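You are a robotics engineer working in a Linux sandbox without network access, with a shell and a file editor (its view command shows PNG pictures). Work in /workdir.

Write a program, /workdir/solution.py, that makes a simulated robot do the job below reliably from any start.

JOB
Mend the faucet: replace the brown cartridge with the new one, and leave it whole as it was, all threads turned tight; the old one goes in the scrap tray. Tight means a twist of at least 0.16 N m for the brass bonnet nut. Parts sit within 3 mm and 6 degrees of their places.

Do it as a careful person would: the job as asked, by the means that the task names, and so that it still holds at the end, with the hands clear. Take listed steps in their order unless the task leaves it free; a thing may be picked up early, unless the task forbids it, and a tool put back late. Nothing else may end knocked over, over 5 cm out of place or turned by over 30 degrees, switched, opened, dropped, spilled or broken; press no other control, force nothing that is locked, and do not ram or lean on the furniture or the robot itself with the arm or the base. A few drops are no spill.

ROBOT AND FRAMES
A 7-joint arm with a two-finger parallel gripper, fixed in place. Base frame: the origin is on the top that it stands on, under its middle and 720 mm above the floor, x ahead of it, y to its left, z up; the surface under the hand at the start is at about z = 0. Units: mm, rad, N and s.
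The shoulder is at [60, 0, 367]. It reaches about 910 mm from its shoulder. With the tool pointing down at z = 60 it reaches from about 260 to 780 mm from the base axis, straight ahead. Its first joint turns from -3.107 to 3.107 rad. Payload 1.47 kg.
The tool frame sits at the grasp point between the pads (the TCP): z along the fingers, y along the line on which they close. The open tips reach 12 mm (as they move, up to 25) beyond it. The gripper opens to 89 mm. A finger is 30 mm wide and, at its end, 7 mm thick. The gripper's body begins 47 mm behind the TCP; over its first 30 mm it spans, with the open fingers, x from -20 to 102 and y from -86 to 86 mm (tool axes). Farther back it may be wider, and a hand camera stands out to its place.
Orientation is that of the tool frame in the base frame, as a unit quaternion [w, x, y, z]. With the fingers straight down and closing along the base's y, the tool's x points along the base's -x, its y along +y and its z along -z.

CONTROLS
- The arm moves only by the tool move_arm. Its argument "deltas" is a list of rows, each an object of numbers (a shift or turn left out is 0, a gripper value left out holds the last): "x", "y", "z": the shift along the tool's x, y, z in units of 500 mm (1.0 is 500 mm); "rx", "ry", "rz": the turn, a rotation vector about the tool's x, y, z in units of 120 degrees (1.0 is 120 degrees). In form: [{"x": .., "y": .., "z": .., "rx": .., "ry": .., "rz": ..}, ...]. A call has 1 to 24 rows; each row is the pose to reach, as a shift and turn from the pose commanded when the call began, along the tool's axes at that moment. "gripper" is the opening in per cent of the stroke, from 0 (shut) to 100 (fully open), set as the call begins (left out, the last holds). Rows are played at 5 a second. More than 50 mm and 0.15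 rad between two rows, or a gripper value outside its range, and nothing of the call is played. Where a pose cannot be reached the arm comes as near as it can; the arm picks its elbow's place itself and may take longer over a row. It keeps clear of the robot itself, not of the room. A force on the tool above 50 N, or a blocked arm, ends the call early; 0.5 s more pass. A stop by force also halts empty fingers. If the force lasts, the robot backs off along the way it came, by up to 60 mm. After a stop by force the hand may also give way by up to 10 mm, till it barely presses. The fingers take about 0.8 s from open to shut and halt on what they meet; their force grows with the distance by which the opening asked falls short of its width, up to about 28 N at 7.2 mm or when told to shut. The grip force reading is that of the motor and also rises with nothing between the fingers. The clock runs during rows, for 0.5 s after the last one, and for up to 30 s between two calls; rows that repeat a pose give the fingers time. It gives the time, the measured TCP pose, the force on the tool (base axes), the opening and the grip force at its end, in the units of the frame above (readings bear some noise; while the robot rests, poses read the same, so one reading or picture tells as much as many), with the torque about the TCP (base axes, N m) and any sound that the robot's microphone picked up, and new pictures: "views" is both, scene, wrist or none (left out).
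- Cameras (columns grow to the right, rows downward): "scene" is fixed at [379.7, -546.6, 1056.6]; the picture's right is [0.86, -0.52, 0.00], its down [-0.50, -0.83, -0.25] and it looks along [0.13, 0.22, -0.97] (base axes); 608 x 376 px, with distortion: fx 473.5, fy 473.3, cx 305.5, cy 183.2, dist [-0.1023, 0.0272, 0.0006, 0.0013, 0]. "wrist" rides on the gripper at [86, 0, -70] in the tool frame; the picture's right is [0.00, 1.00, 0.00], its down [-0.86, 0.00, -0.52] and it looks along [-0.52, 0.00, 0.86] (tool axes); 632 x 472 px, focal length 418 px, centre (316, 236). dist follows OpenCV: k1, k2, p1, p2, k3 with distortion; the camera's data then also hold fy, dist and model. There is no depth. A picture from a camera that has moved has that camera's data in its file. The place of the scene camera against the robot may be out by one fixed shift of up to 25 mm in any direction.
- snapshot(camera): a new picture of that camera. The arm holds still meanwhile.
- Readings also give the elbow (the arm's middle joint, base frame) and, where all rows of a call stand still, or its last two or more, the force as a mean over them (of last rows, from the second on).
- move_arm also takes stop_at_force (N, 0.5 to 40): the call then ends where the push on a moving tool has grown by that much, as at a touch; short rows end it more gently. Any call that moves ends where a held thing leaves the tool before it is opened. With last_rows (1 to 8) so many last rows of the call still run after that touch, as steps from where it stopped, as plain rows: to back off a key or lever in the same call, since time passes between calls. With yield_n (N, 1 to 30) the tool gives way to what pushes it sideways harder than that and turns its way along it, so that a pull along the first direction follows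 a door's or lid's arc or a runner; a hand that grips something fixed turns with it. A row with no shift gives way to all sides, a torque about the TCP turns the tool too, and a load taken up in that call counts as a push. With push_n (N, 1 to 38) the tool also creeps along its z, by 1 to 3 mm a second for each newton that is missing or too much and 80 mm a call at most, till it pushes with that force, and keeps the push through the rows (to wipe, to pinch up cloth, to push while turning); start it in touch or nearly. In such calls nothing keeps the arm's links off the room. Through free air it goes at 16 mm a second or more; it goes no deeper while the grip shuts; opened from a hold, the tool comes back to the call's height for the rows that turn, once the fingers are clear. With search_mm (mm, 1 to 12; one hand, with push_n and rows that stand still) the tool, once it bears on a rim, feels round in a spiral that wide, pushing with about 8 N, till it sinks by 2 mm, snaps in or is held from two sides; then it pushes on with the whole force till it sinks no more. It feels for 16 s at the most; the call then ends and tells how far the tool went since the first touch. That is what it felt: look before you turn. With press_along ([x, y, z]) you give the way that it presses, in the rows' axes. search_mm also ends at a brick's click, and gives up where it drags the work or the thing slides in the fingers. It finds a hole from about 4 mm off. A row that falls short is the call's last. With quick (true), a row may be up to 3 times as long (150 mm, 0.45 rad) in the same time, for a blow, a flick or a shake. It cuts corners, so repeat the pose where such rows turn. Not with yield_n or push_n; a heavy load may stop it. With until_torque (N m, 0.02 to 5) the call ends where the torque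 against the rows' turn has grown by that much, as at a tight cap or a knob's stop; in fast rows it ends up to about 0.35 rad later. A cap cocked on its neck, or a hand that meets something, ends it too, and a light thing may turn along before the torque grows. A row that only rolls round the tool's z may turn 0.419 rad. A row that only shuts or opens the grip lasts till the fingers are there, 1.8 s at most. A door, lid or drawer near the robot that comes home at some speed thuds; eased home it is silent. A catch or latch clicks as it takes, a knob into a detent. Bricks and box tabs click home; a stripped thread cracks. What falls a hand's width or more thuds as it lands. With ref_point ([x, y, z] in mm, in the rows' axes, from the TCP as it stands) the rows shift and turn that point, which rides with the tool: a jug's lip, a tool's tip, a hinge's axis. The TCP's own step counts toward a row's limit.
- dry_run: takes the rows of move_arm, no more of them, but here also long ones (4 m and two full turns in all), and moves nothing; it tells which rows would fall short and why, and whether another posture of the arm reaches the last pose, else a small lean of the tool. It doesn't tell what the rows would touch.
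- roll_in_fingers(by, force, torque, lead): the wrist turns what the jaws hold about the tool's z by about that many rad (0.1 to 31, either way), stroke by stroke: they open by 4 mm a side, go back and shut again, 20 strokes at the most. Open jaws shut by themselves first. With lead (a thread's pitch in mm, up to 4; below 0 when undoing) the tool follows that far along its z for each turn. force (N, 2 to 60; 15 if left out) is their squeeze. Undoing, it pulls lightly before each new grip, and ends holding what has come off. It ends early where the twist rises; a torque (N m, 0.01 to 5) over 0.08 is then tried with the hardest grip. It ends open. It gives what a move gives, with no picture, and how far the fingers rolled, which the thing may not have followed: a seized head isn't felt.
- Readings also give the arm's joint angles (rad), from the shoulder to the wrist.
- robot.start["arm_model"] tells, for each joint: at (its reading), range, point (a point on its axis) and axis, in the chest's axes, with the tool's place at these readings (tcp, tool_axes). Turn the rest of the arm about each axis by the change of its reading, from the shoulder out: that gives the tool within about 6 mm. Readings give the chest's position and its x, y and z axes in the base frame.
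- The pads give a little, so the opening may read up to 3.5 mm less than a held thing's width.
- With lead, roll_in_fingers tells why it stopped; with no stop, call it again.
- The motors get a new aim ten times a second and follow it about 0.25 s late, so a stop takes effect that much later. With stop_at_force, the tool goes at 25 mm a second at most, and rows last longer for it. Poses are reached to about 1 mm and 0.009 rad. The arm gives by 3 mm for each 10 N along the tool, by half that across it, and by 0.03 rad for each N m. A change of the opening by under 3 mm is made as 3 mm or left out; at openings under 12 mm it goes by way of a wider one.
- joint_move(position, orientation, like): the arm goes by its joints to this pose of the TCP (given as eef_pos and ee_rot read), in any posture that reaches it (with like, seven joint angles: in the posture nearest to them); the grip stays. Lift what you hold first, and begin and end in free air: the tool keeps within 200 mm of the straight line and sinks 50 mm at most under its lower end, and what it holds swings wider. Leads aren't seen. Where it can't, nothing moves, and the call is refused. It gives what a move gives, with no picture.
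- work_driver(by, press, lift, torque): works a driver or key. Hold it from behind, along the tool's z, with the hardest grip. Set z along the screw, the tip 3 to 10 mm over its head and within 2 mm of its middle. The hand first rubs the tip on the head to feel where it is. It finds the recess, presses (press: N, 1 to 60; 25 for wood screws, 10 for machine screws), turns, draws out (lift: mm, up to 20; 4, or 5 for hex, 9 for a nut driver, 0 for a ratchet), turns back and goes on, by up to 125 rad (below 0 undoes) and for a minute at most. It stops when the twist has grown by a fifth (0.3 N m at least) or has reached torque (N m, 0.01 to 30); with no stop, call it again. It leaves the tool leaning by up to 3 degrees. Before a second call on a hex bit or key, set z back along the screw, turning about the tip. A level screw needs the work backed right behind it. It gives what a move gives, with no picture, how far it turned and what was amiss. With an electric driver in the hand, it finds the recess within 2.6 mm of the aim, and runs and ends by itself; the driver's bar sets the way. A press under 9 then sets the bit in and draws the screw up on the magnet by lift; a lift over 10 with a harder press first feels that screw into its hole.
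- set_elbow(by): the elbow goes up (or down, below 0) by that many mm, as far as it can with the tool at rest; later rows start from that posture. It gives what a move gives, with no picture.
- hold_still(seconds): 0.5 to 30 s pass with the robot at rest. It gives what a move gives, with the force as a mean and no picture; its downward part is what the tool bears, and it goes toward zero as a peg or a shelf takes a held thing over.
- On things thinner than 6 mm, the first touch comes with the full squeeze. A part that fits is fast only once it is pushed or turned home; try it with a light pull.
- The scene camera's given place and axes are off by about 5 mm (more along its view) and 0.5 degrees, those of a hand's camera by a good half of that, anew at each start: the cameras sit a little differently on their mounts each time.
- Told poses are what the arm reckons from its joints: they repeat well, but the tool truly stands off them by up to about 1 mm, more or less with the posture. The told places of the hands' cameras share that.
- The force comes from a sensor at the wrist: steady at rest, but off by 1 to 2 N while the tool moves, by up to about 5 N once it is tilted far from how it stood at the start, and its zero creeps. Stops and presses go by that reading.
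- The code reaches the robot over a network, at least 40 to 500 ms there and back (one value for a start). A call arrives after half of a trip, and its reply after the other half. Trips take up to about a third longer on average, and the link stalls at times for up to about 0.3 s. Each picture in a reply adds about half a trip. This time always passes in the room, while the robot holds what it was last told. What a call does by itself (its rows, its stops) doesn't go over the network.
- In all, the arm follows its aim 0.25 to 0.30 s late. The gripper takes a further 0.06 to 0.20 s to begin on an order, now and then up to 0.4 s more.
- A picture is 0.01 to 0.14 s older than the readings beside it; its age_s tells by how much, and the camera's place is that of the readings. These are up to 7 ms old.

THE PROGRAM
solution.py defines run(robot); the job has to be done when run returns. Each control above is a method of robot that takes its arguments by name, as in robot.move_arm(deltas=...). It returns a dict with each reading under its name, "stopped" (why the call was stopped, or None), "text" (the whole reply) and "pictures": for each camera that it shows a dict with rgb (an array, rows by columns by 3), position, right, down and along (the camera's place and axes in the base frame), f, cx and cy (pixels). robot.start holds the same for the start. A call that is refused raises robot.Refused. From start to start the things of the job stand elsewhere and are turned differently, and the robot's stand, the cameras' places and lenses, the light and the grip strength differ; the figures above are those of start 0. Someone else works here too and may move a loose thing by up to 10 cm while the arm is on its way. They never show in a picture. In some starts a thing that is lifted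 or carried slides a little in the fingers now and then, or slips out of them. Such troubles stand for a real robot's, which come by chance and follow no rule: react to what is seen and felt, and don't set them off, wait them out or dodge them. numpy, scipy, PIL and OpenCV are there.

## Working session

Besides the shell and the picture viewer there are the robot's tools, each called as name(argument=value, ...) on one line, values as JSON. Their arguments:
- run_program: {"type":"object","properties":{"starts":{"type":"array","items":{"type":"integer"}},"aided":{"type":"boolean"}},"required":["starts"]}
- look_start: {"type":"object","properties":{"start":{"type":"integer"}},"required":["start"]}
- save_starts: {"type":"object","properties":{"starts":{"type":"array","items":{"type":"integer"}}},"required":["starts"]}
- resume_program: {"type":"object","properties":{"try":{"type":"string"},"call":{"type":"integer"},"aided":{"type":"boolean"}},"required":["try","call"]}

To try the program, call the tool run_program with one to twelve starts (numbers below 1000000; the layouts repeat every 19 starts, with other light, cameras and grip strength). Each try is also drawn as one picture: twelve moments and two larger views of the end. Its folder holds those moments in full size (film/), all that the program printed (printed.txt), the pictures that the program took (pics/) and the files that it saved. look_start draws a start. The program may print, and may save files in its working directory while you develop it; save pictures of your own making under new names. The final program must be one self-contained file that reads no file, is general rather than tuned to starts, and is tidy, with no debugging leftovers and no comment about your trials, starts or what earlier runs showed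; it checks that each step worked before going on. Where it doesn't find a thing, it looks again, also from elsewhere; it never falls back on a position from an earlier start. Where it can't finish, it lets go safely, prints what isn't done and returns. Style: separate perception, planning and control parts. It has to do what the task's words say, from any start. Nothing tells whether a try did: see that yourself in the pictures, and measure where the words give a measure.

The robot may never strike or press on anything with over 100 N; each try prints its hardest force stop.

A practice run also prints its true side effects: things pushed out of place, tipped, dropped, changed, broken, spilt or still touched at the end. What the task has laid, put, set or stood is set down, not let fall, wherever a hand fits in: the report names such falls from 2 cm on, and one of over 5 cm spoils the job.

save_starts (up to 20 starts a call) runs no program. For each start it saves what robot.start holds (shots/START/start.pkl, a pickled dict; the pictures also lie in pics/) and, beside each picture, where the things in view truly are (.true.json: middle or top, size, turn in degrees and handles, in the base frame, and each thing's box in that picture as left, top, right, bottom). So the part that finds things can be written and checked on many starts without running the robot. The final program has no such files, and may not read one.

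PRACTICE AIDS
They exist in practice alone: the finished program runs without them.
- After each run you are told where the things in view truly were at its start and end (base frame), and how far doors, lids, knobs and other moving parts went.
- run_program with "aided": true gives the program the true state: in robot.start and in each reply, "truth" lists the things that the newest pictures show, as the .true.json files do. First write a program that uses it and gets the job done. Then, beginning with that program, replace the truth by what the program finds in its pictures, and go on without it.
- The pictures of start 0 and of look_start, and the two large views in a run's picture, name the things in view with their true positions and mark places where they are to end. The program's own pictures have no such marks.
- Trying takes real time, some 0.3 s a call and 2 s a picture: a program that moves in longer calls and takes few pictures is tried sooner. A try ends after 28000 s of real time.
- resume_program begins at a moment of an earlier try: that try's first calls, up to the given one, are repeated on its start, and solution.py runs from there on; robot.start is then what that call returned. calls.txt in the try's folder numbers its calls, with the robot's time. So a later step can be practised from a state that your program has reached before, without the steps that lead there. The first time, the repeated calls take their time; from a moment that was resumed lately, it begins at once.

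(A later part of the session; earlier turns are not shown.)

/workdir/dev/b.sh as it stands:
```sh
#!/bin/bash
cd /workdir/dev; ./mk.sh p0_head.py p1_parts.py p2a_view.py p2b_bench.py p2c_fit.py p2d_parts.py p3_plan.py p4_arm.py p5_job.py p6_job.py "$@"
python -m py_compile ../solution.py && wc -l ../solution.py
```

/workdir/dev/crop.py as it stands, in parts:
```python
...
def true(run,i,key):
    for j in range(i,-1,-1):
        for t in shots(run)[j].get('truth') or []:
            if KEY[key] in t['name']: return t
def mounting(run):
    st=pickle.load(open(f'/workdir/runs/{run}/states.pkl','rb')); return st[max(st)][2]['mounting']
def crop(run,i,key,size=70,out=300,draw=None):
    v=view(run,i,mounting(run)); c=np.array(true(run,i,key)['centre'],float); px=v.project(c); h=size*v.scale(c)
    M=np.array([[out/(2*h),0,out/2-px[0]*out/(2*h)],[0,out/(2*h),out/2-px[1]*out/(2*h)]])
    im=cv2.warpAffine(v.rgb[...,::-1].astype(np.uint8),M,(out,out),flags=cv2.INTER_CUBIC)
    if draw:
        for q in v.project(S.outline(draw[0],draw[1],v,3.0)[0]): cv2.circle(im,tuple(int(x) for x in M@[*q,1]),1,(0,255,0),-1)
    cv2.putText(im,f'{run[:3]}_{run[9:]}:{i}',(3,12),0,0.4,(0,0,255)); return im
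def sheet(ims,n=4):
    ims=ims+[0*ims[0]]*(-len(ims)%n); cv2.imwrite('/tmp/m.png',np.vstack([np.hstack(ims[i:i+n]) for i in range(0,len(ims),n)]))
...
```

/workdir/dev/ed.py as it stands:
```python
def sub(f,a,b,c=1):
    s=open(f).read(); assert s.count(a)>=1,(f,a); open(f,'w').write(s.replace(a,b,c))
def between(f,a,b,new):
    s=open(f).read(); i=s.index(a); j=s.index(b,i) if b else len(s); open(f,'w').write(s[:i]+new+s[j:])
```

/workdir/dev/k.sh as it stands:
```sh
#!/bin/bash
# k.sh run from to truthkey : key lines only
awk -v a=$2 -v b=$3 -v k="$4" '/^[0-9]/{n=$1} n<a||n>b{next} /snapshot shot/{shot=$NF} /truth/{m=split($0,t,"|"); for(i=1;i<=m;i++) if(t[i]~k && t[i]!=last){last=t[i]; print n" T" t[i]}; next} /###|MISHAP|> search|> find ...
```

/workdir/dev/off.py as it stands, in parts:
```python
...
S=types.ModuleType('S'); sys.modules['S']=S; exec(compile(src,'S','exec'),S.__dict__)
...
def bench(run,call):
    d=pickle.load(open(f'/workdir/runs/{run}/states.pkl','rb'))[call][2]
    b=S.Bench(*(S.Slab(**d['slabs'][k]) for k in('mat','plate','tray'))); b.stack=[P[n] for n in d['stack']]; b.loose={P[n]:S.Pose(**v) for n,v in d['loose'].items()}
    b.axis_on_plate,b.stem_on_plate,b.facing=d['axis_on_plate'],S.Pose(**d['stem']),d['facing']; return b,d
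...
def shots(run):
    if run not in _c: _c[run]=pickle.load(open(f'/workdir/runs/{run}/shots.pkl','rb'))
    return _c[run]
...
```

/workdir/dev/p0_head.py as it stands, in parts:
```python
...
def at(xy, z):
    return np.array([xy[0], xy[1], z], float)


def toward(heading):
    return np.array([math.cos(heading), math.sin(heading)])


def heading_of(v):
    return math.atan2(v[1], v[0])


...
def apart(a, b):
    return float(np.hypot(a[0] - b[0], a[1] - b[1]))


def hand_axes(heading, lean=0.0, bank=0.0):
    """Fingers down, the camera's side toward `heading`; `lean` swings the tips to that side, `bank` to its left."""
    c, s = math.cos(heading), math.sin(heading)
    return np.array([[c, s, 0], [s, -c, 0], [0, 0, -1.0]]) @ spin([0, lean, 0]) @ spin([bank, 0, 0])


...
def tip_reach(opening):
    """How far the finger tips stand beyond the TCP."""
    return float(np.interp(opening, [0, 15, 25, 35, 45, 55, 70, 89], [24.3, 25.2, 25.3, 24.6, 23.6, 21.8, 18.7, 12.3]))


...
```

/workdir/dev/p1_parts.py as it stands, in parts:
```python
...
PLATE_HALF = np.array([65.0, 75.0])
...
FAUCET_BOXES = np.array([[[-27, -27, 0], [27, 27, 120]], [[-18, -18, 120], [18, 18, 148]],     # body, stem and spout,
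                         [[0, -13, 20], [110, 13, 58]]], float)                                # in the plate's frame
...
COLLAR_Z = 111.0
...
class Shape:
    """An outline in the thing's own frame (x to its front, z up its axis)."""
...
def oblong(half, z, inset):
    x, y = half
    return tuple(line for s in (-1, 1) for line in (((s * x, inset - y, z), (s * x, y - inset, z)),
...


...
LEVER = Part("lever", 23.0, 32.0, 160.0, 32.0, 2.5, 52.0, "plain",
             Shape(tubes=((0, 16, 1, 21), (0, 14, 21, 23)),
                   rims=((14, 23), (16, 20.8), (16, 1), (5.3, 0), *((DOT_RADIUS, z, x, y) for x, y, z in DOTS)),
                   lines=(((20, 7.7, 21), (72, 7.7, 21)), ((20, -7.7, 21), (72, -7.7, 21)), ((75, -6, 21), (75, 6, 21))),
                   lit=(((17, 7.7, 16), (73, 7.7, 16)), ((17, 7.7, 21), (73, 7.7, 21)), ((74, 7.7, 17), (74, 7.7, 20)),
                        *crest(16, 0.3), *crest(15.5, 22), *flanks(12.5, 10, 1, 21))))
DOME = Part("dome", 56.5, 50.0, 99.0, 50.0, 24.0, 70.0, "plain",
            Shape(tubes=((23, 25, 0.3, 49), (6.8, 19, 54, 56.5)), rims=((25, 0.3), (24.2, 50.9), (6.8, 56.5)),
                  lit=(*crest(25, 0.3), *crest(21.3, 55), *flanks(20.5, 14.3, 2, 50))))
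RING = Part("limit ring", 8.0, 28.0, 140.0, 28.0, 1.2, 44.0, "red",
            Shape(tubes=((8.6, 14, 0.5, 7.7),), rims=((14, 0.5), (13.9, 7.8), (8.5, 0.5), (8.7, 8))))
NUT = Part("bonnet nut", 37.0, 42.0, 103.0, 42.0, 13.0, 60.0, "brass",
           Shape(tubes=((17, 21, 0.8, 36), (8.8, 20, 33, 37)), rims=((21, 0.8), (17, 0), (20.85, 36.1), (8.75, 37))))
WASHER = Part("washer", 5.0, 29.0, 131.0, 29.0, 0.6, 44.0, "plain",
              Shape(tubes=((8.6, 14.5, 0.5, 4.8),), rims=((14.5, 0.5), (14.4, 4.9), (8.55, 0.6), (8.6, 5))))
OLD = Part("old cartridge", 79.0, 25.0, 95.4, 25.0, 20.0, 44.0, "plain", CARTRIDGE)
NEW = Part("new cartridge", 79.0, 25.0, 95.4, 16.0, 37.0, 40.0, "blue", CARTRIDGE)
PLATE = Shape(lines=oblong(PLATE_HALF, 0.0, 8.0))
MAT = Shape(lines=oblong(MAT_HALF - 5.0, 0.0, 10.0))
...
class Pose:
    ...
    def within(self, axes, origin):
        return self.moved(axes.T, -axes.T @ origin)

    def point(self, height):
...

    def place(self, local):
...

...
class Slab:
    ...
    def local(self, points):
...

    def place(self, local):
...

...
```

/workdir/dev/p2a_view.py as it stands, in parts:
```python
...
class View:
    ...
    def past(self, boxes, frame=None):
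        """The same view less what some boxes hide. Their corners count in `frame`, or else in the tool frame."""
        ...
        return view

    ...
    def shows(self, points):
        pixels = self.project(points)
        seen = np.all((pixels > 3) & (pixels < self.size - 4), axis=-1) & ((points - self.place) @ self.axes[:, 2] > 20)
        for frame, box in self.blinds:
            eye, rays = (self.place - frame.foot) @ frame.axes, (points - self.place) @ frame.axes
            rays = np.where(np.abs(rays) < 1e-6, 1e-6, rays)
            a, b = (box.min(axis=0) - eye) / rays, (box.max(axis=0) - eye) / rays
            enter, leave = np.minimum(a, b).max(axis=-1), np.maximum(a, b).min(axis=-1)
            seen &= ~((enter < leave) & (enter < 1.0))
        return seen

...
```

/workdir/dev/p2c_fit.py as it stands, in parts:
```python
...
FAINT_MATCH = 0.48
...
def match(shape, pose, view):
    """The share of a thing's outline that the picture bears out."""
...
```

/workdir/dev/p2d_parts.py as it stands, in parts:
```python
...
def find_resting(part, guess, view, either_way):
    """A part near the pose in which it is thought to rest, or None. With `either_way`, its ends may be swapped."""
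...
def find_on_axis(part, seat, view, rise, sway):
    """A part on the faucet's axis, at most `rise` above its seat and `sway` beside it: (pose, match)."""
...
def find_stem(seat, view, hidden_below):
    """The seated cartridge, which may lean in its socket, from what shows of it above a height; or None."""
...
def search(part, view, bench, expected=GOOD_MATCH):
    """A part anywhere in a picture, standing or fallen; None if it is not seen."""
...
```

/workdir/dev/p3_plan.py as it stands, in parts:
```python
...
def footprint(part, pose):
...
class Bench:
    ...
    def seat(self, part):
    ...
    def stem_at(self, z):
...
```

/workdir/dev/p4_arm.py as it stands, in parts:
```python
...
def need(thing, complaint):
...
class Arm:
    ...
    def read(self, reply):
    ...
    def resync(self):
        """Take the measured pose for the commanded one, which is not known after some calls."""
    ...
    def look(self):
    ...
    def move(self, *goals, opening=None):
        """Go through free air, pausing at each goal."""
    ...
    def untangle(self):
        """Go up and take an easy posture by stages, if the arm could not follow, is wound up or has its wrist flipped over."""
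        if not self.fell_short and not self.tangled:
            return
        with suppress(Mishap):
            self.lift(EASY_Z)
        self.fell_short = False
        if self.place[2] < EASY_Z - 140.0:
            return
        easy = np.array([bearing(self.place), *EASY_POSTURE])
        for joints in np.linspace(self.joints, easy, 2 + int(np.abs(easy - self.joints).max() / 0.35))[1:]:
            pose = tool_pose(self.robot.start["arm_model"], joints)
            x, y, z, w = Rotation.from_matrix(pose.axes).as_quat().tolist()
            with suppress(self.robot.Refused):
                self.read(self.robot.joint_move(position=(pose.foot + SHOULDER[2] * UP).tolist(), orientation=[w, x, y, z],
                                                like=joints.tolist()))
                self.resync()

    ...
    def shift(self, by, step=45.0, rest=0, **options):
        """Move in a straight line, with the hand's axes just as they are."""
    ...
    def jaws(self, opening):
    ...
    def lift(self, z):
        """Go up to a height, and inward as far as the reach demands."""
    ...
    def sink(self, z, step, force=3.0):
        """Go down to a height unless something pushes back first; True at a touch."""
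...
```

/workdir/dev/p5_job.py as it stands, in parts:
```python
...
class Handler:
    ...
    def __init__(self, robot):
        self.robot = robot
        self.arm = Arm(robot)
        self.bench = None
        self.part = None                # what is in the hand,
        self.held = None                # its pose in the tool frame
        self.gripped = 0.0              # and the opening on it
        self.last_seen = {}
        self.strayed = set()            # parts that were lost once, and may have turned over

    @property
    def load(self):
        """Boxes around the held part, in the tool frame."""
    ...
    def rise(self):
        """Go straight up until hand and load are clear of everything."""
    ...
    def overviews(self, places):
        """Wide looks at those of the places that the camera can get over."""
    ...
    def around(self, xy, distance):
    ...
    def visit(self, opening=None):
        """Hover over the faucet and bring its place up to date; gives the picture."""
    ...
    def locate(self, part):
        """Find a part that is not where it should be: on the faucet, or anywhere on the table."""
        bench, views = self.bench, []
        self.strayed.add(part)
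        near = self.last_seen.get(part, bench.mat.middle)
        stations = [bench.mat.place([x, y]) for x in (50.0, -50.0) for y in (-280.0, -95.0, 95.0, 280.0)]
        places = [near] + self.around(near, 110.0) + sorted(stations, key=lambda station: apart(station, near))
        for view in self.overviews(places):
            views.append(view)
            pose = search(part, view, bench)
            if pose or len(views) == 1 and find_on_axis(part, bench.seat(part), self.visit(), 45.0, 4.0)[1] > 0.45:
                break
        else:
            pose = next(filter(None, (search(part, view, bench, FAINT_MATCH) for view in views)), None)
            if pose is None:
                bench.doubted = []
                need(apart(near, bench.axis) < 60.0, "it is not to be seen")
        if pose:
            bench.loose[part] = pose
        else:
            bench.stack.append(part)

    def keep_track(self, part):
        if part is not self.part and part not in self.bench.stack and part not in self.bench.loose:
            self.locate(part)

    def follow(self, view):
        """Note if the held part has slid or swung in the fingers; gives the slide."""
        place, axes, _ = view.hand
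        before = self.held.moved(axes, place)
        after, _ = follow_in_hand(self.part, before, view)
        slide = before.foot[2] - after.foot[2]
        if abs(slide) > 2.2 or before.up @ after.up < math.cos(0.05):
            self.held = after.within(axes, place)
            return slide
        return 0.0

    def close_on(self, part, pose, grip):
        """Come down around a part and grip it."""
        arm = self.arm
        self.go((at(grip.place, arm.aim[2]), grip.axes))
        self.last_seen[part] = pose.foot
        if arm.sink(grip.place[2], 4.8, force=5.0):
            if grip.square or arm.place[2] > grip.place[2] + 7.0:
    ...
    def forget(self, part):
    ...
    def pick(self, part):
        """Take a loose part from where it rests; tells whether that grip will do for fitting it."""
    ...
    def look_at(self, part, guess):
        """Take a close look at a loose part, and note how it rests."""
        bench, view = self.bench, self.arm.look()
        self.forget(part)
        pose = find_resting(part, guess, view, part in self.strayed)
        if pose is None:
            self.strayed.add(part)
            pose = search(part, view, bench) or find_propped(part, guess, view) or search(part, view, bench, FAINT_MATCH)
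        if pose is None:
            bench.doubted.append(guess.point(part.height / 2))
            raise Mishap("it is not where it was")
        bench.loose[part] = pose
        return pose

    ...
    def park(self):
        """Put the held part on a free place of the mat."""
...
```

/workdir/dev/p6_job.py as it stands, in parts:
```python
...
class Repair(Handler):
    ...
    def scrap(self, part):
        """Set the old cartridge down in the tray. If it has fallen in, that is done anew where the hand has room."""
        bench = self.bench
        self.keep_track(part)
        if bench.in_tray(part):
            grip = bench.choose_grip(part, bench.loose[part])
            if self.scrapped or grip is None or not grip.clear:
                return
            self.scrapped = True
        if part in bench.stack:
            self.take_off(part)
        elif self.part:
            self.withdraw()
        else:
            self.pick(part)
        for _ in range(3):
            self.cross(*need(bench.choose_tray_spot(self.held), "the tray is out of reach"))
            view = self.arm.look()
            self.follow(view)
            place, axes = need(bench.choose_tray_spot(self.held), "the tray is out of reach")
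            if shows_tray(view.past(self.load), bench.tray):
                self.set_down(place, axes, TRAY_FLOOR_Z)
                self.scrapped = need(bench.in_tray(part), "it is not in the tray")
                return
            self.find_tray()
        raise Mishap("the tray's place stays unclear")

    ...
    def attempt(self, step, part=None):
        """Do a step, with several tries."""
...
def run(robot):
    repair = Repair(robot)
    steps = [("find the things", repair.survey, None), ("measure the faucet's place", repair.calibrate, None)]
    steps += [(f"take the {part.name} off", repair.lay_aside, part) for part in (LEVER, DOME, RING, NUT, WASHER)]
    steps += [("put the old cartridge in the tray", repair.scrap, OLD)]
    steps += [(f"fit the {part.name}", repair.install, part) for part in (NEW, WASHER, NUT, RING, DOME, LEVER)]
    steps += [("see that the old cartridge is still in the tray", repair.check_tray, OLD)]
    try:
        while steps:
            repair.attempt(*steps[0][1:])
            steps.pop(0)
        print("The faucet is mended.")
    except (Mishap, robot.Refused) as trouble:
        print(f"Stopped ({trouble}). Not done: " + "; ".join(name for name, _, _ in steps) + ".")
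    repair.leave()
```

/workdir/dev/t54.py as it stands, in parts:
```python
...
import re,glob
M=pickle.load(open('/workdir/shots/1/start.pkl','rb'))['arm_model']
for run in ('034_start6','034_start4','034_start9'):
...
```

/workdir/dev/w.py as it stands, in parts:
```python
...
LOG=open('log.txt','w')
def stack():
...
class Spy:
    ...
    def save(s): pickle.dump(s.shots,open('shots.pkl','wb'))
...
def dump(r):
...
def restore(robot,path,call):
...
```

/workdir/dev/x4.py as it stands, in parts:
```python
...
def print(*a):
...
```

```bash
cd /workdir/dev; for k in 6 4; do echo "== $k"; grep "###\|MISHAP" ../runs/040_start$k/log.txt | grep -v "(test)" | sed -E 's/ [a-z ]+\/[a-z_.]+ at / /' | cut -c1-110; done; echo == 2; awk '/^[0-9]/{n=$1} /###|MISHAP/&&!/\(test\)/{print n" "$0}' ../runs/040_start2/log.txt | cut -c1-150
```

```text
== 6
### SLIP [62.6, -384.1, 218.1] -> [([-137.0, -459.0, 24.0], 180)]
### SLIP [62.3, -385.1, 237.1] -> [([61.0, -384.0, 129.0], 0)]
### SLIP [61.3, -384.6, 215.9] -> [([62.0, -385.0, 144.0], 0)]
### SLIP [138.7, -583.4, 226.7] -> [([127.0, -555.0, 31.0], 0)]
### SLIP [321.5, -733.4, 123.2] -> [([323.0, -739.0, 52.0], 0)]
!!! MISHAP ('it has slid in the fingers',)
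!!! MISHAP ('the jaws shut to 0 mm, not on it',)
### SLIP [41.9, -585.3, 129.9] -> [([42.0, -585.0, 15.0], 0)]
### SLIP [127.0, -555.5, 142.2] -> [([127.0, -553.0, 31.0], 0)]
### SLIP [72.1, -551.4, 130.3] -> [([72.0, -552.0, 16.0], 0)]
### SLIP [-111.3, -416.1, 154.3] -> [([-113.0, -445.0, 25.0], 90)]
== 4
### SLIP [479.7, -400.7, 216.3] -> [([468.0, -394.0, 16.0], 0)]
### SLIP [250.9, -351.2, 227.5] -> [([258.0, -378.0, 33.0], 90)]
### SLIP [613.3, -220.4, 130.3] -> [([609.0, -229.0, 15.0], 0)]
### SLIP [668.9, -205.4, 235.2] -> [([791.0, -165.0, 25.0], 90)]
### SLIP [368.0, -305.7, 206.2] -> [([369.0, -306.0, 134.0], 0)]
### SLIP [259.5, -380.7, 139.6] -> [([269.0, -383.0, 33.0], 90)]
!!! MISHAP ('it is not where it was',)
!!! MISHAP ('it is not where it was',)
!!! MISHAP ('it is not to be seen',)
!!! MISHAP ('it is not where it was',)
!!! MISHAP ('it is not where it was',)
!!! MISHAP ('it is not to be seen',)
!!! MISHAP ('it is not where it was',)
!!! MISHAP ('it is not where it was',)
!!! MISHAP ('it is not to be seen',)
### SLIP [440.0, -369.8, 235.1] -> [([453.0, -381.0, 16.0], 0)]
### SLIP [554.1, -310.2, 132.8] -> [([555.0, -310.0, 40.0], 0)]
### SLIP [464.4, -205.9, 132.4] -> [([492.0, -198.0, 24.0], 0)]
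== 2
54 ### SLIP dome dome/lay_aside.take_off.draw_out.rise at [216.9, -289.6, 236.7] -> [([217.0, -288.0, 129.0], 0)]
89 ### SLIP limit ring limit ring/lay_aside.take_off.draw_out.rise at [217.7, -289.1, 217.1] -> [([217.0, -288.0, 144.0], 0)]
136 ### SLIP bonnet nut bonnet nut/lay_aside.park.cross.go at [501.0, -236.7, 227.1] -> [([389.0, -232.0, 37.0], 90)]
168 !!! MISHAP ('it is not to be seen',)
205 !!! MISHAP ('it is not to be seen',)
242 !!! MISHAP ('it is not to be seen',)
268 ### SLIP washer washer/lay_aside.park.cross.go at [461.5, -417.6, 130.8] -> [([459.0, -415.0, 15.0], 0)]
296 ### SLIP old cartridge old cartridge/scrap.find_tray.overviews.cross.go at [398.0, -183.4, 336.6] -> [([384.0, -177.0, 37.0], 77)]
337 ### SLIP new cartridge new cartridge/install.take_up.pick.rise at [672.4, -207.6, 148.6] -> [([634.0, -173.0, 25.0], 90)]
356 !!! MISHAP ('the arm fell short',)
417 ### SLIP washer washer/install.take_up.pick.rise at [459.6, -415.4, 131.7] -> [([457.0, -413.0, 15.0], 0)]
426 !!! MISHAP ('the jaws shut to 0 mm, not on it',)
460 !!! MISHAP ('it is not to be seen',)
495 !!! MISHAP ('it is not to be seen',)
530 !!! MISHAP ('it is not to be seen',)
564 !!! MISHAP ('it is not to be seen',)
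599 !!! MISHAP ('it is not to be seen',)
633 !!! MISHAP ('it is not to be seen',)
668 !!! MISHAP ('it is not to be seen',)
703 !!! MISHAP ('it is not to be seen',)
737 !!! MISHAP ('it is not to be seen',)
772 !!! MISHAP ('it is not to be seen',)
772 !!! MISHAP ('no try worked',)
772 ### FAILED install washer
786 ### SLIP bonnet nut bonnet nut/install.take_up.lay_aside.park.cross.go at [566.4, -222.8, 160.8] -> [([530.0, -197.0, 33.0], 90)]
851 ### SLIP limit ring limit ring/install.take_up.pick.rise at [311.5, -416.8, 131.2] -> [([314.0, -418.0, 16.0], 0)]
880 ### SLIP dome dome/install.take_up.pick.rise at [521.7, -326.8, 150.6] -> [([521.0, -327.0, 40.0], 0)]
923 ### SLIP lever lever/install.fit.visit.cross.go at [228.3, -292.9, 235.8] -> [([460.0, -393.0, 25.0], 90)]
```

```bash
cd /workdir/dev; ./k.sh 040_start2 412 432 washer 170; echo; ./k.sh 040_start2 136 262 "nut" 130 | grep -v "= None" | head -14; echo; ./k.sh 040_start2 283 325 "brown" 150 | head -16; echo; grep -n "^356 " ../runs/040_start2/log.txt | cut -c1-420; n=$(awk '/^[0-9]/{n=$1} /not where it was/{print n; exit}' ../runs/040_start4/log.txt); ./k.sh 040_start4 $((n-8)) $((n+12)) nut 170
```

```text
412 T washer [459, -415, 15] y43.0 t0 
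417 T washer [457, -413, 15] y43.0 t0 
417 s121 ### SLIP washer washer/install.take_up.pick.rise at [459.6, -415.4, 131.7] -> [([457, -413, 15], 0)]
417 s121 !!! MISHAP ('the held thing left the tool (test)',)
421 s122 > search(washer) = Pose([458 -414 12.5 ] h0.0 up[0. 0. 57.3])
421 s122 > choose_grip = Grip([458 -414 38] [-0 0. ] True)
423 s123 > rest = Pose([458 -414 12.5 ] h0.0 up[0. 0. 57.3])
426 s123 !!! MISHAP ('the jaws shut to 0 mm, not on it',)
431 T washer [422, -347, 15] y64.0 t0 
431 s124 > search(washer) = None

136 T nut [389, -232, 37] y92.0 t90 
136 s38 ### SLIP bonnet nut bonnet nut/lay_aside.park.cross.go at [501, -236.7, 227.1] -> [([389, -232, 37], 90)]
136 s38 !!! MISHAP ('the held thing left the tool (test)',)
140 s39 > find_propped(bonnet nut, Pose([397 -259 37.5 ] h-179.1 up[-0 57 -0. ])) = Pose([396 -260 37] h-178.7 up[-1. 57 -1])
140 s39 > find_propped(bonnet nut, Pose([396 -259 37.5 ] h-179.3 up[-0 57.3 0. ])) = Pose([396 -260 37.3 ] h-178.7 up[-1. 57 -1])
140 s39 > find_propped(bonnet nut, Pose([469 -257 37.5 ] h-177.6 up[-2 57 0. ])) = Pose([469 -257 37] h-177.1 up[-2 57 -2])
144 s41 > find_propped(bonnet nut, Pose([371 -234.8 37.5 ] h92.1 up[57 2.1 0. ])) = Pose([371 -234 38.1 ] h91.9 up[57 1 -0])
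144 s41 > find_propped(bonnet nut, Pose([388 -262 37.5 ] h166.9 up[13 55.8 0. ])) = Pose([393.7 -262 36] h177.2 up[1 56 6])
150 s44 > find_propped(bonnet nut, Pose([395.4 -265 37.5 ] h-173.7 up[-6 56 -0. ])) = Pose([397 -261 30] h-179.9 up[-1 56 7])
152 s45 > find_propped(bonnet nut, Pose([467 -257 37.5 ] h-177.5 up[-2 57 -0. ])) = Pose([467 -257 36] h-177.2 up[-2 57 1])
152 s45 > find_propped(bonnet nut, Pose([397 -260 37.5 ] h-178.8 up[-1 57 0. ])) = Pose([397.1 -260 35] h-179.2 up[-1 57 1])
152 s45 > find_propped(bonnet nut, Pose([397 -260 37.5 ] h-178.7 up[-1 57 -0. ])) = Pose([397.1 -260 35] h-179.2 up[-1 57 1])
156 s47 > find_propped(bonnet nut, Pose([395 -260 37.5 ] h-178.6 up[-1 57 0. ])) = Pose([396 -260 36] h-178.6 up[-1 57 0])
156 s47 > find_propped(bonnet nut, Pose([396 -260 37.5 ] h-178.4 up[-1 57 -0. ])) = Pose([396 -260 36] h-178.6 up[-1 57 0])

289 T brown [217, -289, 164] y-17.0 t0
289 s92 > choose_tray_spot = ([431 -203 61.7 ], [-2.1 0. ])
291 T brown [430, -203, 143] y-30.0 t0
291 s93 > choose_tray_spot = ([431 -203 61.7 ], [-2.1 0. ])
293 s93 293 old cartridge/scrap.find_tray.overviews.cross.go move3 {'gripper': 33.56} t653.2 p[398.1, -183.7, 337.3] F[0.4, 0, -0.4] w29.7 q7 0.297 Z[
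296 T brown [384, -177, 37] y41.0 t77
296 s94 ### SLIP old cartridge old cartridge/scrap.find_tray.overviews.cross.go at [398, -183.4, 336.6] -> [([384, -177, 37], 77)]
296 s94 !!! MISHAP ('the held thing left the tool (test)',)
300 s95 > find_propped(old cartridge, Pose([414 -206 29. ] h-131.8 up[-42 38 0. ])) = Pose([413. -204 27] h-133.9 up[-41 37 9])
300 s95 > search(old cartridge) = None
304 s97 > find_propped(old cartridge, Pose([413 -204 29. ] h-132.0 up[-42.6 38 0. ])) = Pose([412 -204 27] h-132.3 up[-41 38 9])
304 s97 > find_propped(old cartridge, Pose([413.2 -204 29. ] h-132.1 up[-42 38 0. ])) = Pose([412 -204 28] h-132.4 up[-41.7 38 9])
304 s97 > find_propped(old cartridge, Pose([413 -204 29. ] h-132.3 up[-42 38 -0. ])) = Pose([412.4 -204 27] h-132.4 up[-41.7 38 9])
304 s97 > search(old cartridge) = None
306 s98 > find_propped(old cartridge, Pose([374 -148 13. ] h-113.8 up[-52 23.1 -0. ])) = None
306 s98 > find_propped(old cartridge, Pose([505 -125 25. ] h-0.5 up[-0 -57.3 0. ])) = None

815:356 new cartridge/install.take_up.pick.cross.go move24 {'gripper': 45.05} t795.0 p[626.8, -331.9, 134.0] F[0.3, -0.3, -0.7] w39.9 q7 0.583 Z[6.7, -17.5] M[0.11, 0.07, 0.01] E380 J[-0.59, 1.35, -0.07, 0.42, 0.25, 1.65] ['out of reach, approached as far as the arm can: row 6 (row 6: the arm is stretched; short by 1.0 mm and 0.052 rad)']
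353 T nut [269, -383, 33] y161.0 t90 
353 s83 ### SLIP bonnet nut bonnet nut/install.take_up.pick.rise at [259.5, -380.7, 139.6] -> [([269, -383, 33], 90)]
353 s83 !!! MISHAP ('the held thing left the tool (test)',)
357 s84 > search(bonnet nut) = Pose([272 -364 33.5 ] h-18.7 up[-18 -54 0. ])
357 s84 > choose_grip = Grip([266 -381 64.9 ] [-0 0. ] False)
359 s85 > rest = None
359 s85 > search(bonnet nut) = None
359 s85 > find_propped(bonnet nut, Pose([272 -364 33.5 ] h-18.7 up[-18 -54 0. ])) = None
359 s85 > search(bonnet nut, 0.48) = None
359 s85 !!! MISHAP ('it is not where it was',)
363 s86 > search(bonnet nut) = Pose([273 -364.9 33.5 ] h-19.3 up[-18 -54.1 0. ])
363 s86 > choose_grip = Grip([267 -382 64.9 ] [-0 0. ] False)
365 s87 > rest = None
365 s87 > search(bonnet nut) = None
365 s87 > find_propped(bonnet nut, Pose([273 -364.9 33.5 ] h-19.3 up[-18 -54.1 0. ])) = None
365 s87 > search(bonnet nut, 0.48) = None
365 s87 !!! MISHAP ('it is not where it was',)
370 s88 > search(bonnet nut) = None
```

```bash
cd /workdir/dev; grep -E "^(414|415|416|424|425|426) " ../runs/040_start2/log.txt | sed -E 's/M\[[^]]*\]//; s/washer\/install.take_up.pick.//' | cut -c1-200; cat > /tmp/c.py <<'E'
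from crop import *
r='040_start2'
ims=[crop(r,123,'washer')]+[crop(r,i,'washer') for i in (124,125,126)]+[crop(r,41,'nut'),crop('040_start4',84,'nut'),crop('040_start4',85,'nut'),crop(r,97,'old')]
sheet(ims)
st=pickle.load(open(f'/workdir/runs/{r}/states.pkl','rb')); c=[c for c in st if st[c][:2]==('install','washer')][0]; b,d=bench(r,c)
print({p.name:(q.foot.round().tolist(),q.quarters,round(math.degrees(S.heading_of(q.front)))) for p,q in b.loose.items()})
E
PYTHONPATH=. python /tmp/c.py
```

```text
414 rise move2 {'gripper': 37.95} t900.8 p[459.7, -415.4, 131.7] F[0.3, -0.4, -0.5] w33.9 q7 -0.145 Z[-0.1, 0.2]  E574 J[-0.57, 0.63, -0.27, 1.78, 0.23, 0.76] 
415 rise move4  t902.3 p[459.7, -415.4, 131.7] F[0.3, -0.5, -0.4] w33.9 q7 -0.145 Z[-0.1, 0.2]  E574 J[-0.57, 0.63, -0.27, 1.78, 0.23, 0.76] 
416 rise move1 {'gripper': 0.0} t903.6 p[459.6, -415.4, 131.7] F[0.3, -0.4, -0.3] w0.0 q7 -0.145 Z[-0.1, 0.2]  E574 J[-0.57, 0.63, -0.27, 1.78, 0.23, 0.76] 
424 close_on.go move2  t915.3 p[457.7, -414.2, 128.8] F[0.1, -0.2, -0.4] w43.8 q7 -0.15 Z[0.0, 0.1]  E574 J[-0.56, 0.63, -0.27, 1.79, 0.23, 0.75] 
425 close_on move19 {'stop_at_force': 5.0} t919.8 p[457.2, -414.0, 37.6] F[0.1, -0.4, -0.2] w43.8 q7 -0.185 Z[0.0, 0.1]  E528 J[-0.6, 0.83, -0.21, 1.76, 0.28, 0.59] 
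426 close_on move1 {'gripper': 0.0} t921.4 p[458.4, -413.6, 37.7] F[0.2, -0.4, -0.3] w0.0 q7 -0.183 Z[0.0, 0.1]  E528 J[-0.6, 0.83, -0.21, 1.76, 0.28, 0.59] Traceback (most recent call last):
  File "/tmp/c.py", line 1, in <module>
    from crop import *
  File "/workdir/dev/crop.py", line 2, in <module>
    from off import *
  File "/workdir/dev/off.py", line 2, in <module>
    import subprocess,pickle,cv2,numpy as np,math,types,sys
ModuleNotFoundError: No module named 'cv2'
```

View /tmp/m.png

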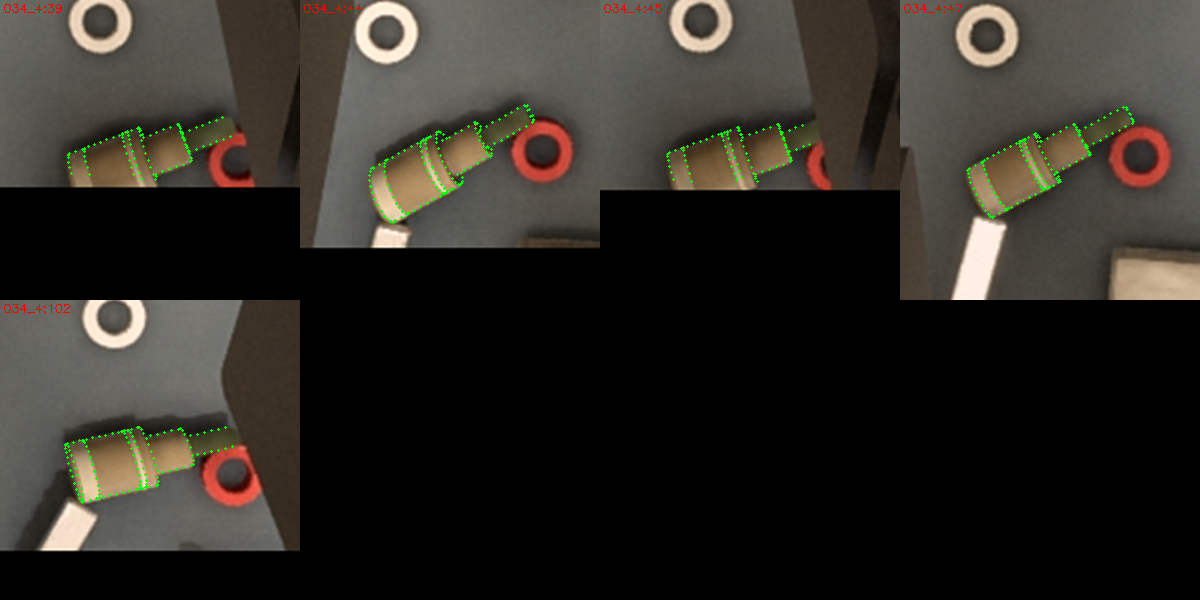

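```bash
cd /workdir/dev; cp /tmp/c.py t59.py; python t59.py
```

```text
{'lever': ([357.0, -343.0, 12.0], 0, -3), 'dome': ([522.0, -327.0, 11.0], 0, -35), 'limit ring': ([312.0, -418.0, 12.0], 0, -59), 'bonnet nut': ([372.0, -235.0, 38.0], 1, 92), 'washer': ([460.0, -416.0, 12.0], 0, 0), 'old cartridge': ([414.0, -205.0, 24.0], 1, -132)}
```

View /tmp/m.png

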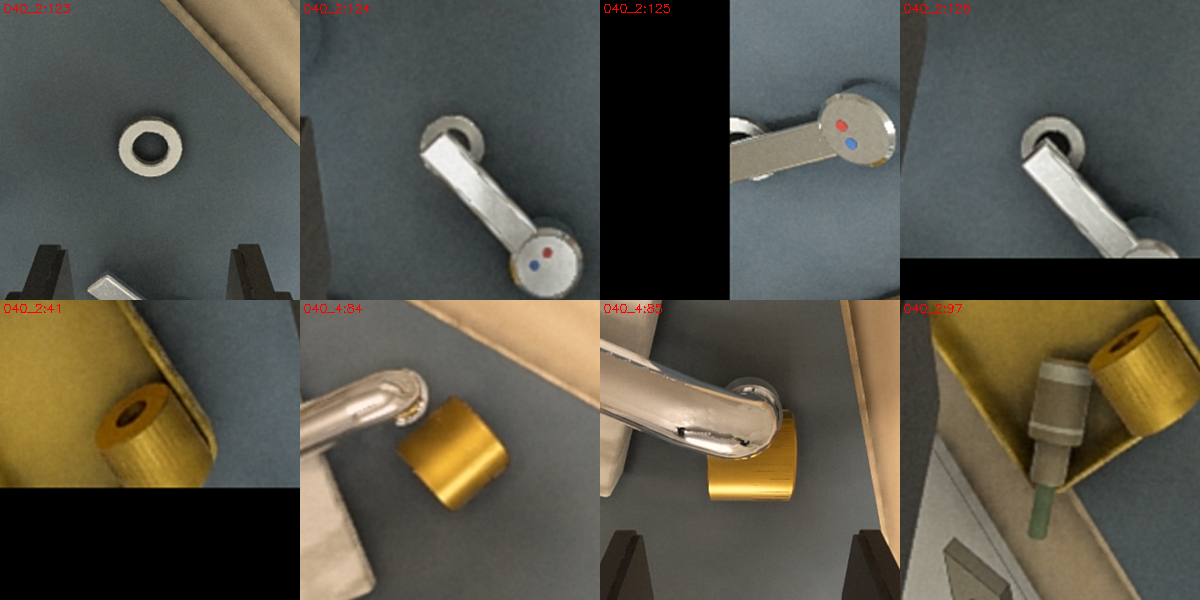

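```bash
cd /workdir/dev; cat > e_next.py <<'E'
from ed import *
sub('p2a_view.py','seen &= ~((enter < leave) & (enter < 1.0))','seen &= np.maximum(enter, 0.0) >= np.minimum(leave, 1.0)')
sub('p1_parts.py','PLATE = Shape(lines=oblong(PLATE_HALF','PARTS = (LEVER, DOME, RING, NUT, WASHER, OLD, NEW)\nPLATE = Shape(lines=oblong(PLATE_HALF')
sub('p5_job.py','''        self.strayed = set()            # parts that were lost once, and may have turned over
''','''        self.strayed = set()            # parts that were lost once, and may have turned over
        self.misses = 0                 # searches in a row that found nothing
''')
between('p5_job.py','''        near = self.last_seen.get(part, bench.mat.middle)''','    def follow(','''        near = self.last_seen.get(part, bench.mat.middle)
        stations = [bench.mat.place([x, y]) for x in (50.0, -50.0) for y in (-280.0, -95.0, 95.0, 280.0)] + [bench.tray.middle]
        places = [near] + self.around(near, 110.0) + sorted(stations, key=lambda station: apart(station, near))
        aside = 45.0 * min(self.misses, 1) * toward(2.4 * self.misses)
        for view in self.overviews([place[:2] + aside for place in places]):
            views.append(view)
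            pose = search(part, view, bench)
            if pose or len(views) == 1 and find_on_axis(part, bench.seat(part), self.visit(), 45.0, 4.0)[1] > 0.45:
                break
        else:
            pose = next(filter(None, (search(part, view, bench, FAINT_MATCH) for view in views)), None)
            if pose is None:
                bench.doubted, self.misses = [], self.misses + 1
                need(not self.uncover(part) and apart(near, bench.axis) < 60.0, "it is not to be seen")
        self.misses = 0
        if pose:
            bench.loose[part] = pose
        else:
            bench.stack.append(part)

    def uncover(self, part):
        """Move the lever to another place if a missing part may lie under its arm; tells whether that was done."""
        bench = self.bench
        if part not in (WASHER, RING) or self.misses != 1 or self.part or LEVER not in bench.loose:
            return False
        covered = footprint(LEVER, bench.loose[LEVER])
        self.pick(LEVER)
        bench.bumps = covered
        self.park()
        bench.bumps = []
        return True

    def keep_track(self):
        """Find all parts whose place is not known."""
        for part in PARTS:
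            if part is not self.part and part not in self.bench.stack and part not in self.bench.loose:
                self.locate(part)

''')
sub('p5_job.py','bench, view = self.bench, self.arm.look()\n        self.forget(part)','bench, view = self.bench, self.arm.look().past(FAUCET_BOXES, self.bench.plate.pose)\n        self.forget(part)')
sub('p5_job.py','self.keep_track(part)','self.keep_track()')
sub('p6_job.py','self.keep_track(part)','self.keep_track()',5)
E
python e_next.py; grep -n "keep_track" p*.py; ./b.sh; python lint.py | grep -v "\[\] set()"; cat > t60.py <<'E'
from crop import *
r='040_start4'; st=pickle.load(open(f'/workdir/runs/{r}/states.pkl','rb')); b,d=bench(r,max(c for c in st if c<=353)); b.loose.pop(S.NUT)
g=S.search(S.NUT,view(r,84,mounting(r)),b)
for i in (85,87):
    v=view(r,i,mounting(r)).past(S.FAUCET_BOXES,b.plate.pose); p=S.find_resting(S.NUT,g,v,True); print(i,p and (p.point(18.5),round(S.match(S.NUT.shape,p,v),2)),true(r,i,'nut')['centre'])
E
python t60.py
```

```text
p5_job.py:155:    def keep_track(self):
p5_job.py:282:            self.keep_track()
p6_job.py:144:        self.keep_track()
p6_job.py:170:        self.keep_track()
2091 ../solution.py
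unused top ['run']
max line 133 lines 2091
85 (array([ 266.66, -383.1 ,   33.5 ]), 0.61) [269.0, -383.0, 33.0]
87 (array([ 266.68, -382.7 ,   33.5 ]), 0.66) [269.0, -383.0, 33.0]
```

```bash
cd /workdir/dev; python - <<'E'
from ed import *
sub('p6_job.py','''    steps = [("find the things", repair.survey, None), ("measure the faucet's place", repair.calibrate, None)]
''','''    steps = [("find the things", repair.survey, None), ("measure the faucet's place", repair.calibrate, None),
             ("find the new cartridge", repair.keep_track, None)]
''')
E
cat > mkres.py <<'E'
"""mkres.py run statecall body.py -> xs.py : body gets robot, with st0.pkl (key 0) and arm_model in place"""
import pickle,sys,numpy as np
def conv(x):
    if isinstance(x,np.ndarray): return f'np.array({x.tolist()})'
    if isinstance(x,dict): return '{'+','.join(f'{k!r}:{conv(v)}' for k,v in x.items())+'}'
    if isinstance(x,np.floating): return repr(float(x))
    return repr(x)
st=pickle.load(open(f'/workdir/runs/{sys.argv[1]}/states.pkl','rb')); c=max(k for k in st if k<=int(sys.argv[2])); print(c,st[c][:2])
M=pickle.load(open('/workdir/shots/1/start.pkl','rb'))['arm_model']
open('xs.py','w').write(f"\npickle.dump({{0:(0,0,{conv(st[c][2])})}},open('st0.pkl','wb'))\nMODEL={M!r}\n"+open(sys.argv[3]).read())
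E
cat > x8.py <<'E'
def run(robot):
    robot.start.setdefault('arm_model',MODEL); spy=Spy(robot); r=restore(spy,'st0.pkl',0); r.arm.resync()
    try:
        r.last_seen[WASHER]=r.bench.loose[WASHER].foot; r.forget(WASHER); r.arm.jaws(44.0); r.rise()
        r.attempt(r.install,WASHER); print('done',spy.n)
    except Exception: print(traceback.format_exc()[-900:])
    finally: spy.save(); LOG.flush()
E
python mkres.py 040_start2 426 x8.py; ./b.sh w.py xs.py
```

```text
406 ('install', 'washer')
2184 ../solution.py
```

resume_program(try="040_start2", call=426, aided=true)

```text
start 2: the program ran to its end; ended at 1062 s after 80 calls; force stops 0; side effects: fa worn was dropped, not set down; picture: runs/041_start2/film.png
truly, at the start (base frame, mm): faucet body middle [209.0, -315.0, 62.0], turned -17.0 degrees; new cartridge middle [779.0, -208.0, 52.0], turned -80.0 degrees; chrome faucet lever middle [208.0, -317.0, 169.0], turned -17.0 degrees; chrome dome cover middle [217.0, -288.0, 127.0], turned -17.0 degrees; scrap tray top [432.0, -206.0, 16.0], turned 2.0 degrees; leaflet middle [435.0, -28.0, 133.0], turned 0.0 degrees; white guest towel middle [384.0, 330.0, 176.0], its own corners [[275.0, 318.0, 60.0], [493.0, 320.0, 59.0], [494.0, 343.0, 88.0], [276.0, 340.0, 88.0]], 11% lying open; scrap tray middle [432.0, -206.0, 25.0], turned 2.0 degrees
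truly, at the end (base frame, mm): faucet body middle [209.0, -315.0, 62.0], turned -17.0 degrees; new cartridge middle [217.0, -289.0, 135.0], turned -163.0 degrees; white thrust washer middle [217.0, -290.0, 134.0], turned 1.0 degrees; red limit ring middle [311.0, -417.0, 16.0], turned 31.0 degrees; chrome faucet lever middle [491.0, -417.0, 24.0], turned 90.0 degrees; brass bonnet nut middle [389.0, -232.0, 37.0], turned 92.0 degrees; chrome dome cover middle [521.0, -327.0, 40.0], turned 54.0 degrees; brown cartridge middle [384.0, -177.0, 37.0], turned 41.0 degrees; scrap tray top [430.0, -207.0, 16.0], turned 2.0 degrees; scrap tray middle [430.0, -207.0, 25.0], turned 2.0 degrees; faucet parts board middle [448.0, -315.0, 6.0], turned 0.0 degrees; leaflet middle [435.0, -28.0, 133.0], turned 0.0 degrees
washer: it is not to be seen
done 80
```

```bash
cd /workdir/dev; rm -rf old4; mkdir old4; cp p[0-9]*.py old4/; ./b.sh; python lint.py | grep -v "\[\] set()"; grep -n -i "truth\|open(\|pickle\|start [0-9]\|trial\|debug\|TODO" ../solution.py; grep -n "print(" ../solution.py; md5sum ../solution.py; ls ../shots | sort -n | tr '\n' ' '; ls ../runs | sed 's/.*start//' | sort -nu | tr '\n' ' '
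```

```text
2092 ../solution.py
unused top ['run']
max line 133 lines 2092
1144:def footprint(part, pose):
1198:        return blocks + [block for part in self.stack for block in footprint(part, self.seat(part))]
1201:        return [block for part, pose in self.loose.items() if part is not but for block in footprint(part, pose)]
1625:        covered = footprint(LEVER, bench.loose[LEVER])
2059:                print(f"{part.name if part else step.__name__}: {mishap}")
2089:        print("The faucet is mended.")
2091:        print(f"Stopped ({trouble}). Not done: " + "; ".join(name for name, _, _ in steps) + ".")
8b3b5e2a810e9d43b37240e37ce45a59  ../solution.py
0 1 2 3 4 5 6 7 8 9 10 11 12 13 14 15 16 17 18 0 1 2 3 4 5 6 7 8 9 10 11 12 13 14 15 16 17 18 
```

run_program(starts=[101,102,103,104,105,106])

```text
start 101: the program ran to its end; ended at 686 s after 279 calls; force stops 0; side effects: none; picture: runs/042_start101/film.png
truly, at the start (base frame, mm): faucet body middle [43.0, -405.0, 62.0], turned -42.0 degrees; new cartridge middle [323.0, -740.0, 52.0], turned 90.0 degrees; chrome faucet lever middle [41.0, -406.0, 169.0], turned -42.0 degrees; chrome dome cover middle [61.0, -385.0, 127.0], turned -42.0 degrees; scrap tray top [209.0, -488.0, 16.0], turned 150.0 degrees; leaflet middle [320.0, -345.0, 133.0], turned -45.0 degrees; scrap tray middle [209.0, -488.0, 25.0], turned 150.0 degrees; faucet parts board middle [125.0, -539.0, 6.0], turned -45.0 degrees
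truly, at the end (base frame, mm): faucet body middle [43.0, -405.0, 62.0], turned -42.0 degrees; chrome faucet lever middle [40.0, -408.0, 169.0], turned -43.0 degrees; chrome dome cover middle [61.0, -385.0, 127.0], turned -43.0 degrees; brown cartridge middle [213.0, -488.0, 56.0], turned 17.0 degrees; scrap tray top [209.0, -488.0, 16.0], turned 150.0 degrees; leaflet middle [320.0, -345.0, 133.0], turned -45.0 degrees; scrap tray middle [209.0, -488.0, 25.0], turned 150.0 degrees; faucet parts board middle [125.0, -540.0, 6.0], turned -45.0 degrees
The faucet is mended.

start 102: the program ran to its end; ended at 697 s after 268 calls; force stops 0; side effects: none; picture: runs/042_start102/film.png
truly, at the start (base frame, mm): faucet body middle [66.0, -453.0, 62.0], turned -48.0 degrees; new cartridge middle [374.0, -607.0, 52.0], turned -32.0 degrees; chrome faucet lever middle [65.0, -454.0, 169.0], turned -48.0 degrees; chrome dome cover middle [87.0, -434.0, 127.0], turned -48.0 degrees; scrap tray top [220.0, -603.0, 16.0], turned 93.0 degrees; leaflet middle [295.0, -337.0, 133.0], turned -45.0 degrees; faucet parts board middle [90.0, -504.0, 6.0], turned -45.0 degrees; scrap tray middle [220.0, -603.0, 25.0], turned 93.0 degrees
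truly, at the end (base frame, mm): faucet body middle [66.0, -453.0, 62.0], turned -48.0 degrees; chrome faucet lever middle [64.0, -455.0, 169.0], turned -49.0 degrees; chrome dome cover middle [87.0, -434.0, 127.0], turned -48.0 degrees; brown cartridge middle [220.0, -604.0, 56.0], turned 15.0 degrees; scrap tray top [220.0, -603.0, 16.0], turned 93.0 degrees; scrap tray middle [220.0, -603.0, 25.0], turned 93.0 degrees; leaflet middle [295.0, -337.0, 133.0], turned -45.0 degrees; faucet parts board middle [90.0, -504.0, 6.0], turned -45.0 degrees
The faucet is mended.

start 103: the program ran to its end; ended at 683 s after 281 calls; force stops 0; side effects: none; picture: runs/042_start103/film.png
truly, at the start (base frame, mm): faucet body middle [15.0, -463.0, 62.0], turned -19.0 degrees; new cartridge middle [384.0, -644.0, 52.0], turned -106.0 degrees; chrome faucet lever middle [14.0, -465.0, 169.0], turned -19.0 degrees; chrome dome cover middle [24.0, -437.0, 127.0], turned -19.0 degrees; scrap tray top [252.0, -601.0, 16.0], turned 14.0 degrees
truly, at the end (base frame, mm): faucet body middle [15.0, -463.0, 62.0], turned -19.0 degrees; chrome faucet lever middle [15.0, -467.0, 169.0], turned -17.0 degrees; chrome dome cover middle [24.0, -437.0, 127.0], turned -12.0 degrees; brown cartridge middle [256.0, -605.0, 56.0], turned 17.0 degrees; scrap tray top [252.0, -601.0, 16.0], turned 14.0 degrees; scrap tray middle [252.0, -601.0, 25.0], turned 14.0 degrees; leaflet middle [312.0, -343.0, 133.0], turned -44.0 degrees; faucet parts board middle [111.0, -540.0, 6.0], turned -43.0 degrees
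The faucet is mended.

start 104: the program ran to its end; ended at 696 s after 306 calls; force stops 0; side effects: none; picture: runs/042_start104/film.png
truly, at the start (base frame, mm): faucet body middle [415.0, -348.0, 62.0], turned 41.0 degrees; new cartridge middle [747.0, -340.0, 52.0], turned 135.0 degrees; chrome faucet lever middle [416.0, -349.0, 169.0], turned 40.0 degrees; chrome dome cover middle [397.0, -327.0, 127.0], turned 41.0 degrees; scrap tray top [640.0, -333.0, 16.0], turned 0.0 degrees; leaflet middle [458.0, -28.0, 133.0], turned 1.0 degrees
truly, at the end (base frame, mm): faucet body middle [415.0, -348.0, 62.0], turned 41.0 degrees; chrome faucet lever middle [418.0, -350.0, 170.0], turned 41.0 degrees; chrome dome cover middle [397.0, -327.0, 127.0], turned 132.0 degrees; brown cartridge middle [637.0, -333.0, 56.0], turned 37.0 degrees; scrap tray top [640.0, -333.0, 16.0], turned 0.0 degrees; scrap tray middle [640.0, -333.0, 25.0], turned 0.0 degrees; faucet parts board middle [470.0, -293.0, 6.0], turned 0.0 degrees; leaflet middle [458.0, -28.0, 133.0], turned 1.0 degrees
The faucet is mended.

start 105: the program ran to its end; ended at 645 s after 283 calls; force stops 0; side effects: none; picture: runs/042_start105/film.png
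truly, at the start (base frame, mm): faucet body middle [57.0, -446.0, 62.0], turned -54.0 degrees; new cartridge middle [408.0, -719.0, 52.0], turned 165.0 degrees; chrome faucet lever middle [56.0, -447.0, 169.0], turned -55.0 degrees; chrome dome cover middle [80.0, -430.0, 127.0], turned -54.0 degrees; scrap tray top [198.0, -599.0, 16.0], turned 89.0 degrees; leaflet middle [320.0, -345.0, 133.0], turned -45.0 degrees; faucet parts board middle [116.0, -533.0, 6.0], turned -46.0 degrees; scrap tray middle [198.0, -599.0, 25.0], turned 89.0 degrees
truly, at the end (base frame, mm): faucet body middle [57.0, -446.0, 62.0], turned -54.0 degrees; chrome faucet lever middle [55.0, -448.0, 169.0], turned -56.0 degrees; chrome dome cover middle [80.0, -430.0, 127.0], turned -54.0 degrees; brown cartridge middle [198.0, -603.0, 56.0], turned 13.0 degrees; scrap tray top [198.0, -599.0, 16.0], turned 89.0 degrees; scrap tray middle [198.0, -599.0, 25.0], turned 89.0 degrees; faucet parts board middle [116.0, -533.0, 6.0], turned -46.0 degrees; leaflet middle [320.0, -345.0, 133.0], turned -45.0 degrees
The faucet is mended.

start 106: the program ran to its end; ended at 659 s after 264 calls; force stops 0; side effects: none; picture: runs/042_start106/film.png
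truly, at the start (base frame, mm): faucet body middle [224.0, -354.0, 62.0], turned 23.0 degrees; new cartridge middle [722.0, -202.0, 52.0], turned -153.0 degrees; chrome faucet lever middle [224.0, -356.0, 169.0], turned 23.0 degrees; chrome dome cover middle [213.0, -329.0, 127.0], turned 23.0 degrees; scrap tray top [514.0, -292.0, 16.0], turned -81.0 degrees
truly, at the end (base frame, mm): faucet body middle [224.0, -354.0, 62.0], turned 23.0 degrees; chrome faucet lever middle [226.0, -357.0, 169.0], turned 24.0 degrees; chrome dome cover middle [213.0, -329.0, 127.0], turned 24.0 degrees; brown cartridge middle [517.0, -293.0, 56.0], turned 57.0 degrees; scrap tray top [514.0, -292.0, 16.0], turned -81.0 degrees; scrap tray middle [514.0, -292.0, 25.0], turned -81.0 degrees; faucet parts board middle [420.0, -293.0, 6.0], turned 0.0 degrees; leaflet middle [421.0, -18.0, 133.0], turned 0.0 degrees
The faucet is mended.
```

```bash
cd /workdir/dev; cat > x7.py <<'E'
def run(robot):
    robot.start.setdefault('arm_model',MODEL); spy=Spy(robot); r=restore(spy,'st0.pkl',0); a,b=r.arm,r.bench
    def measure(tag):
        view=r.visit(NUT.opening); s=find_stem(b.seat(NEW),view,COLLAR_Z+2); b.stem_on_plate=s.within(b.plate.pose.axes,b.plate.pose.foot)
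        t=[(t['centre'],t['tilt'],t['foot_top_z']) for t in spy.shots[-1]['truth'] if 'new c' in t['name']]
        print(tag,'top',b.plate.local(b.stem_at(174))-b.axis_on_plate,'foot',b.plate.local(b.stem_at(103))-b.axis_on_plate,'plate',b.plate.middle,t)
    measure('first')
    for push in (-1.5,-2.5,-3.5,2.0,3.5):
        z=163.0; axes=hand_axes(b.work_heading); now=b.stem_at(z); d=toward(b.plate.heading)
        a.move((at(now,215),axes),opening=24.0); a.sink(z+tip_reach(8.4)-4,4.8); a.jaws(0.0); p0=a.place.copy()
        a.shift(at(push*d,0),rest=3); print('   went %.2f F %.1f'%((a.place-p0)[:2]@d,a.force[:2]@d)); a.jaws(24.0); a.lift(220)
        measure(f'push {push}')
    LOG.flush()
E
python mkres.py 038_start13 193 x7.py; ./b.sh w.py xs.py
```

```text
193 ('install', 'washer')
2190 ../solution.py
```

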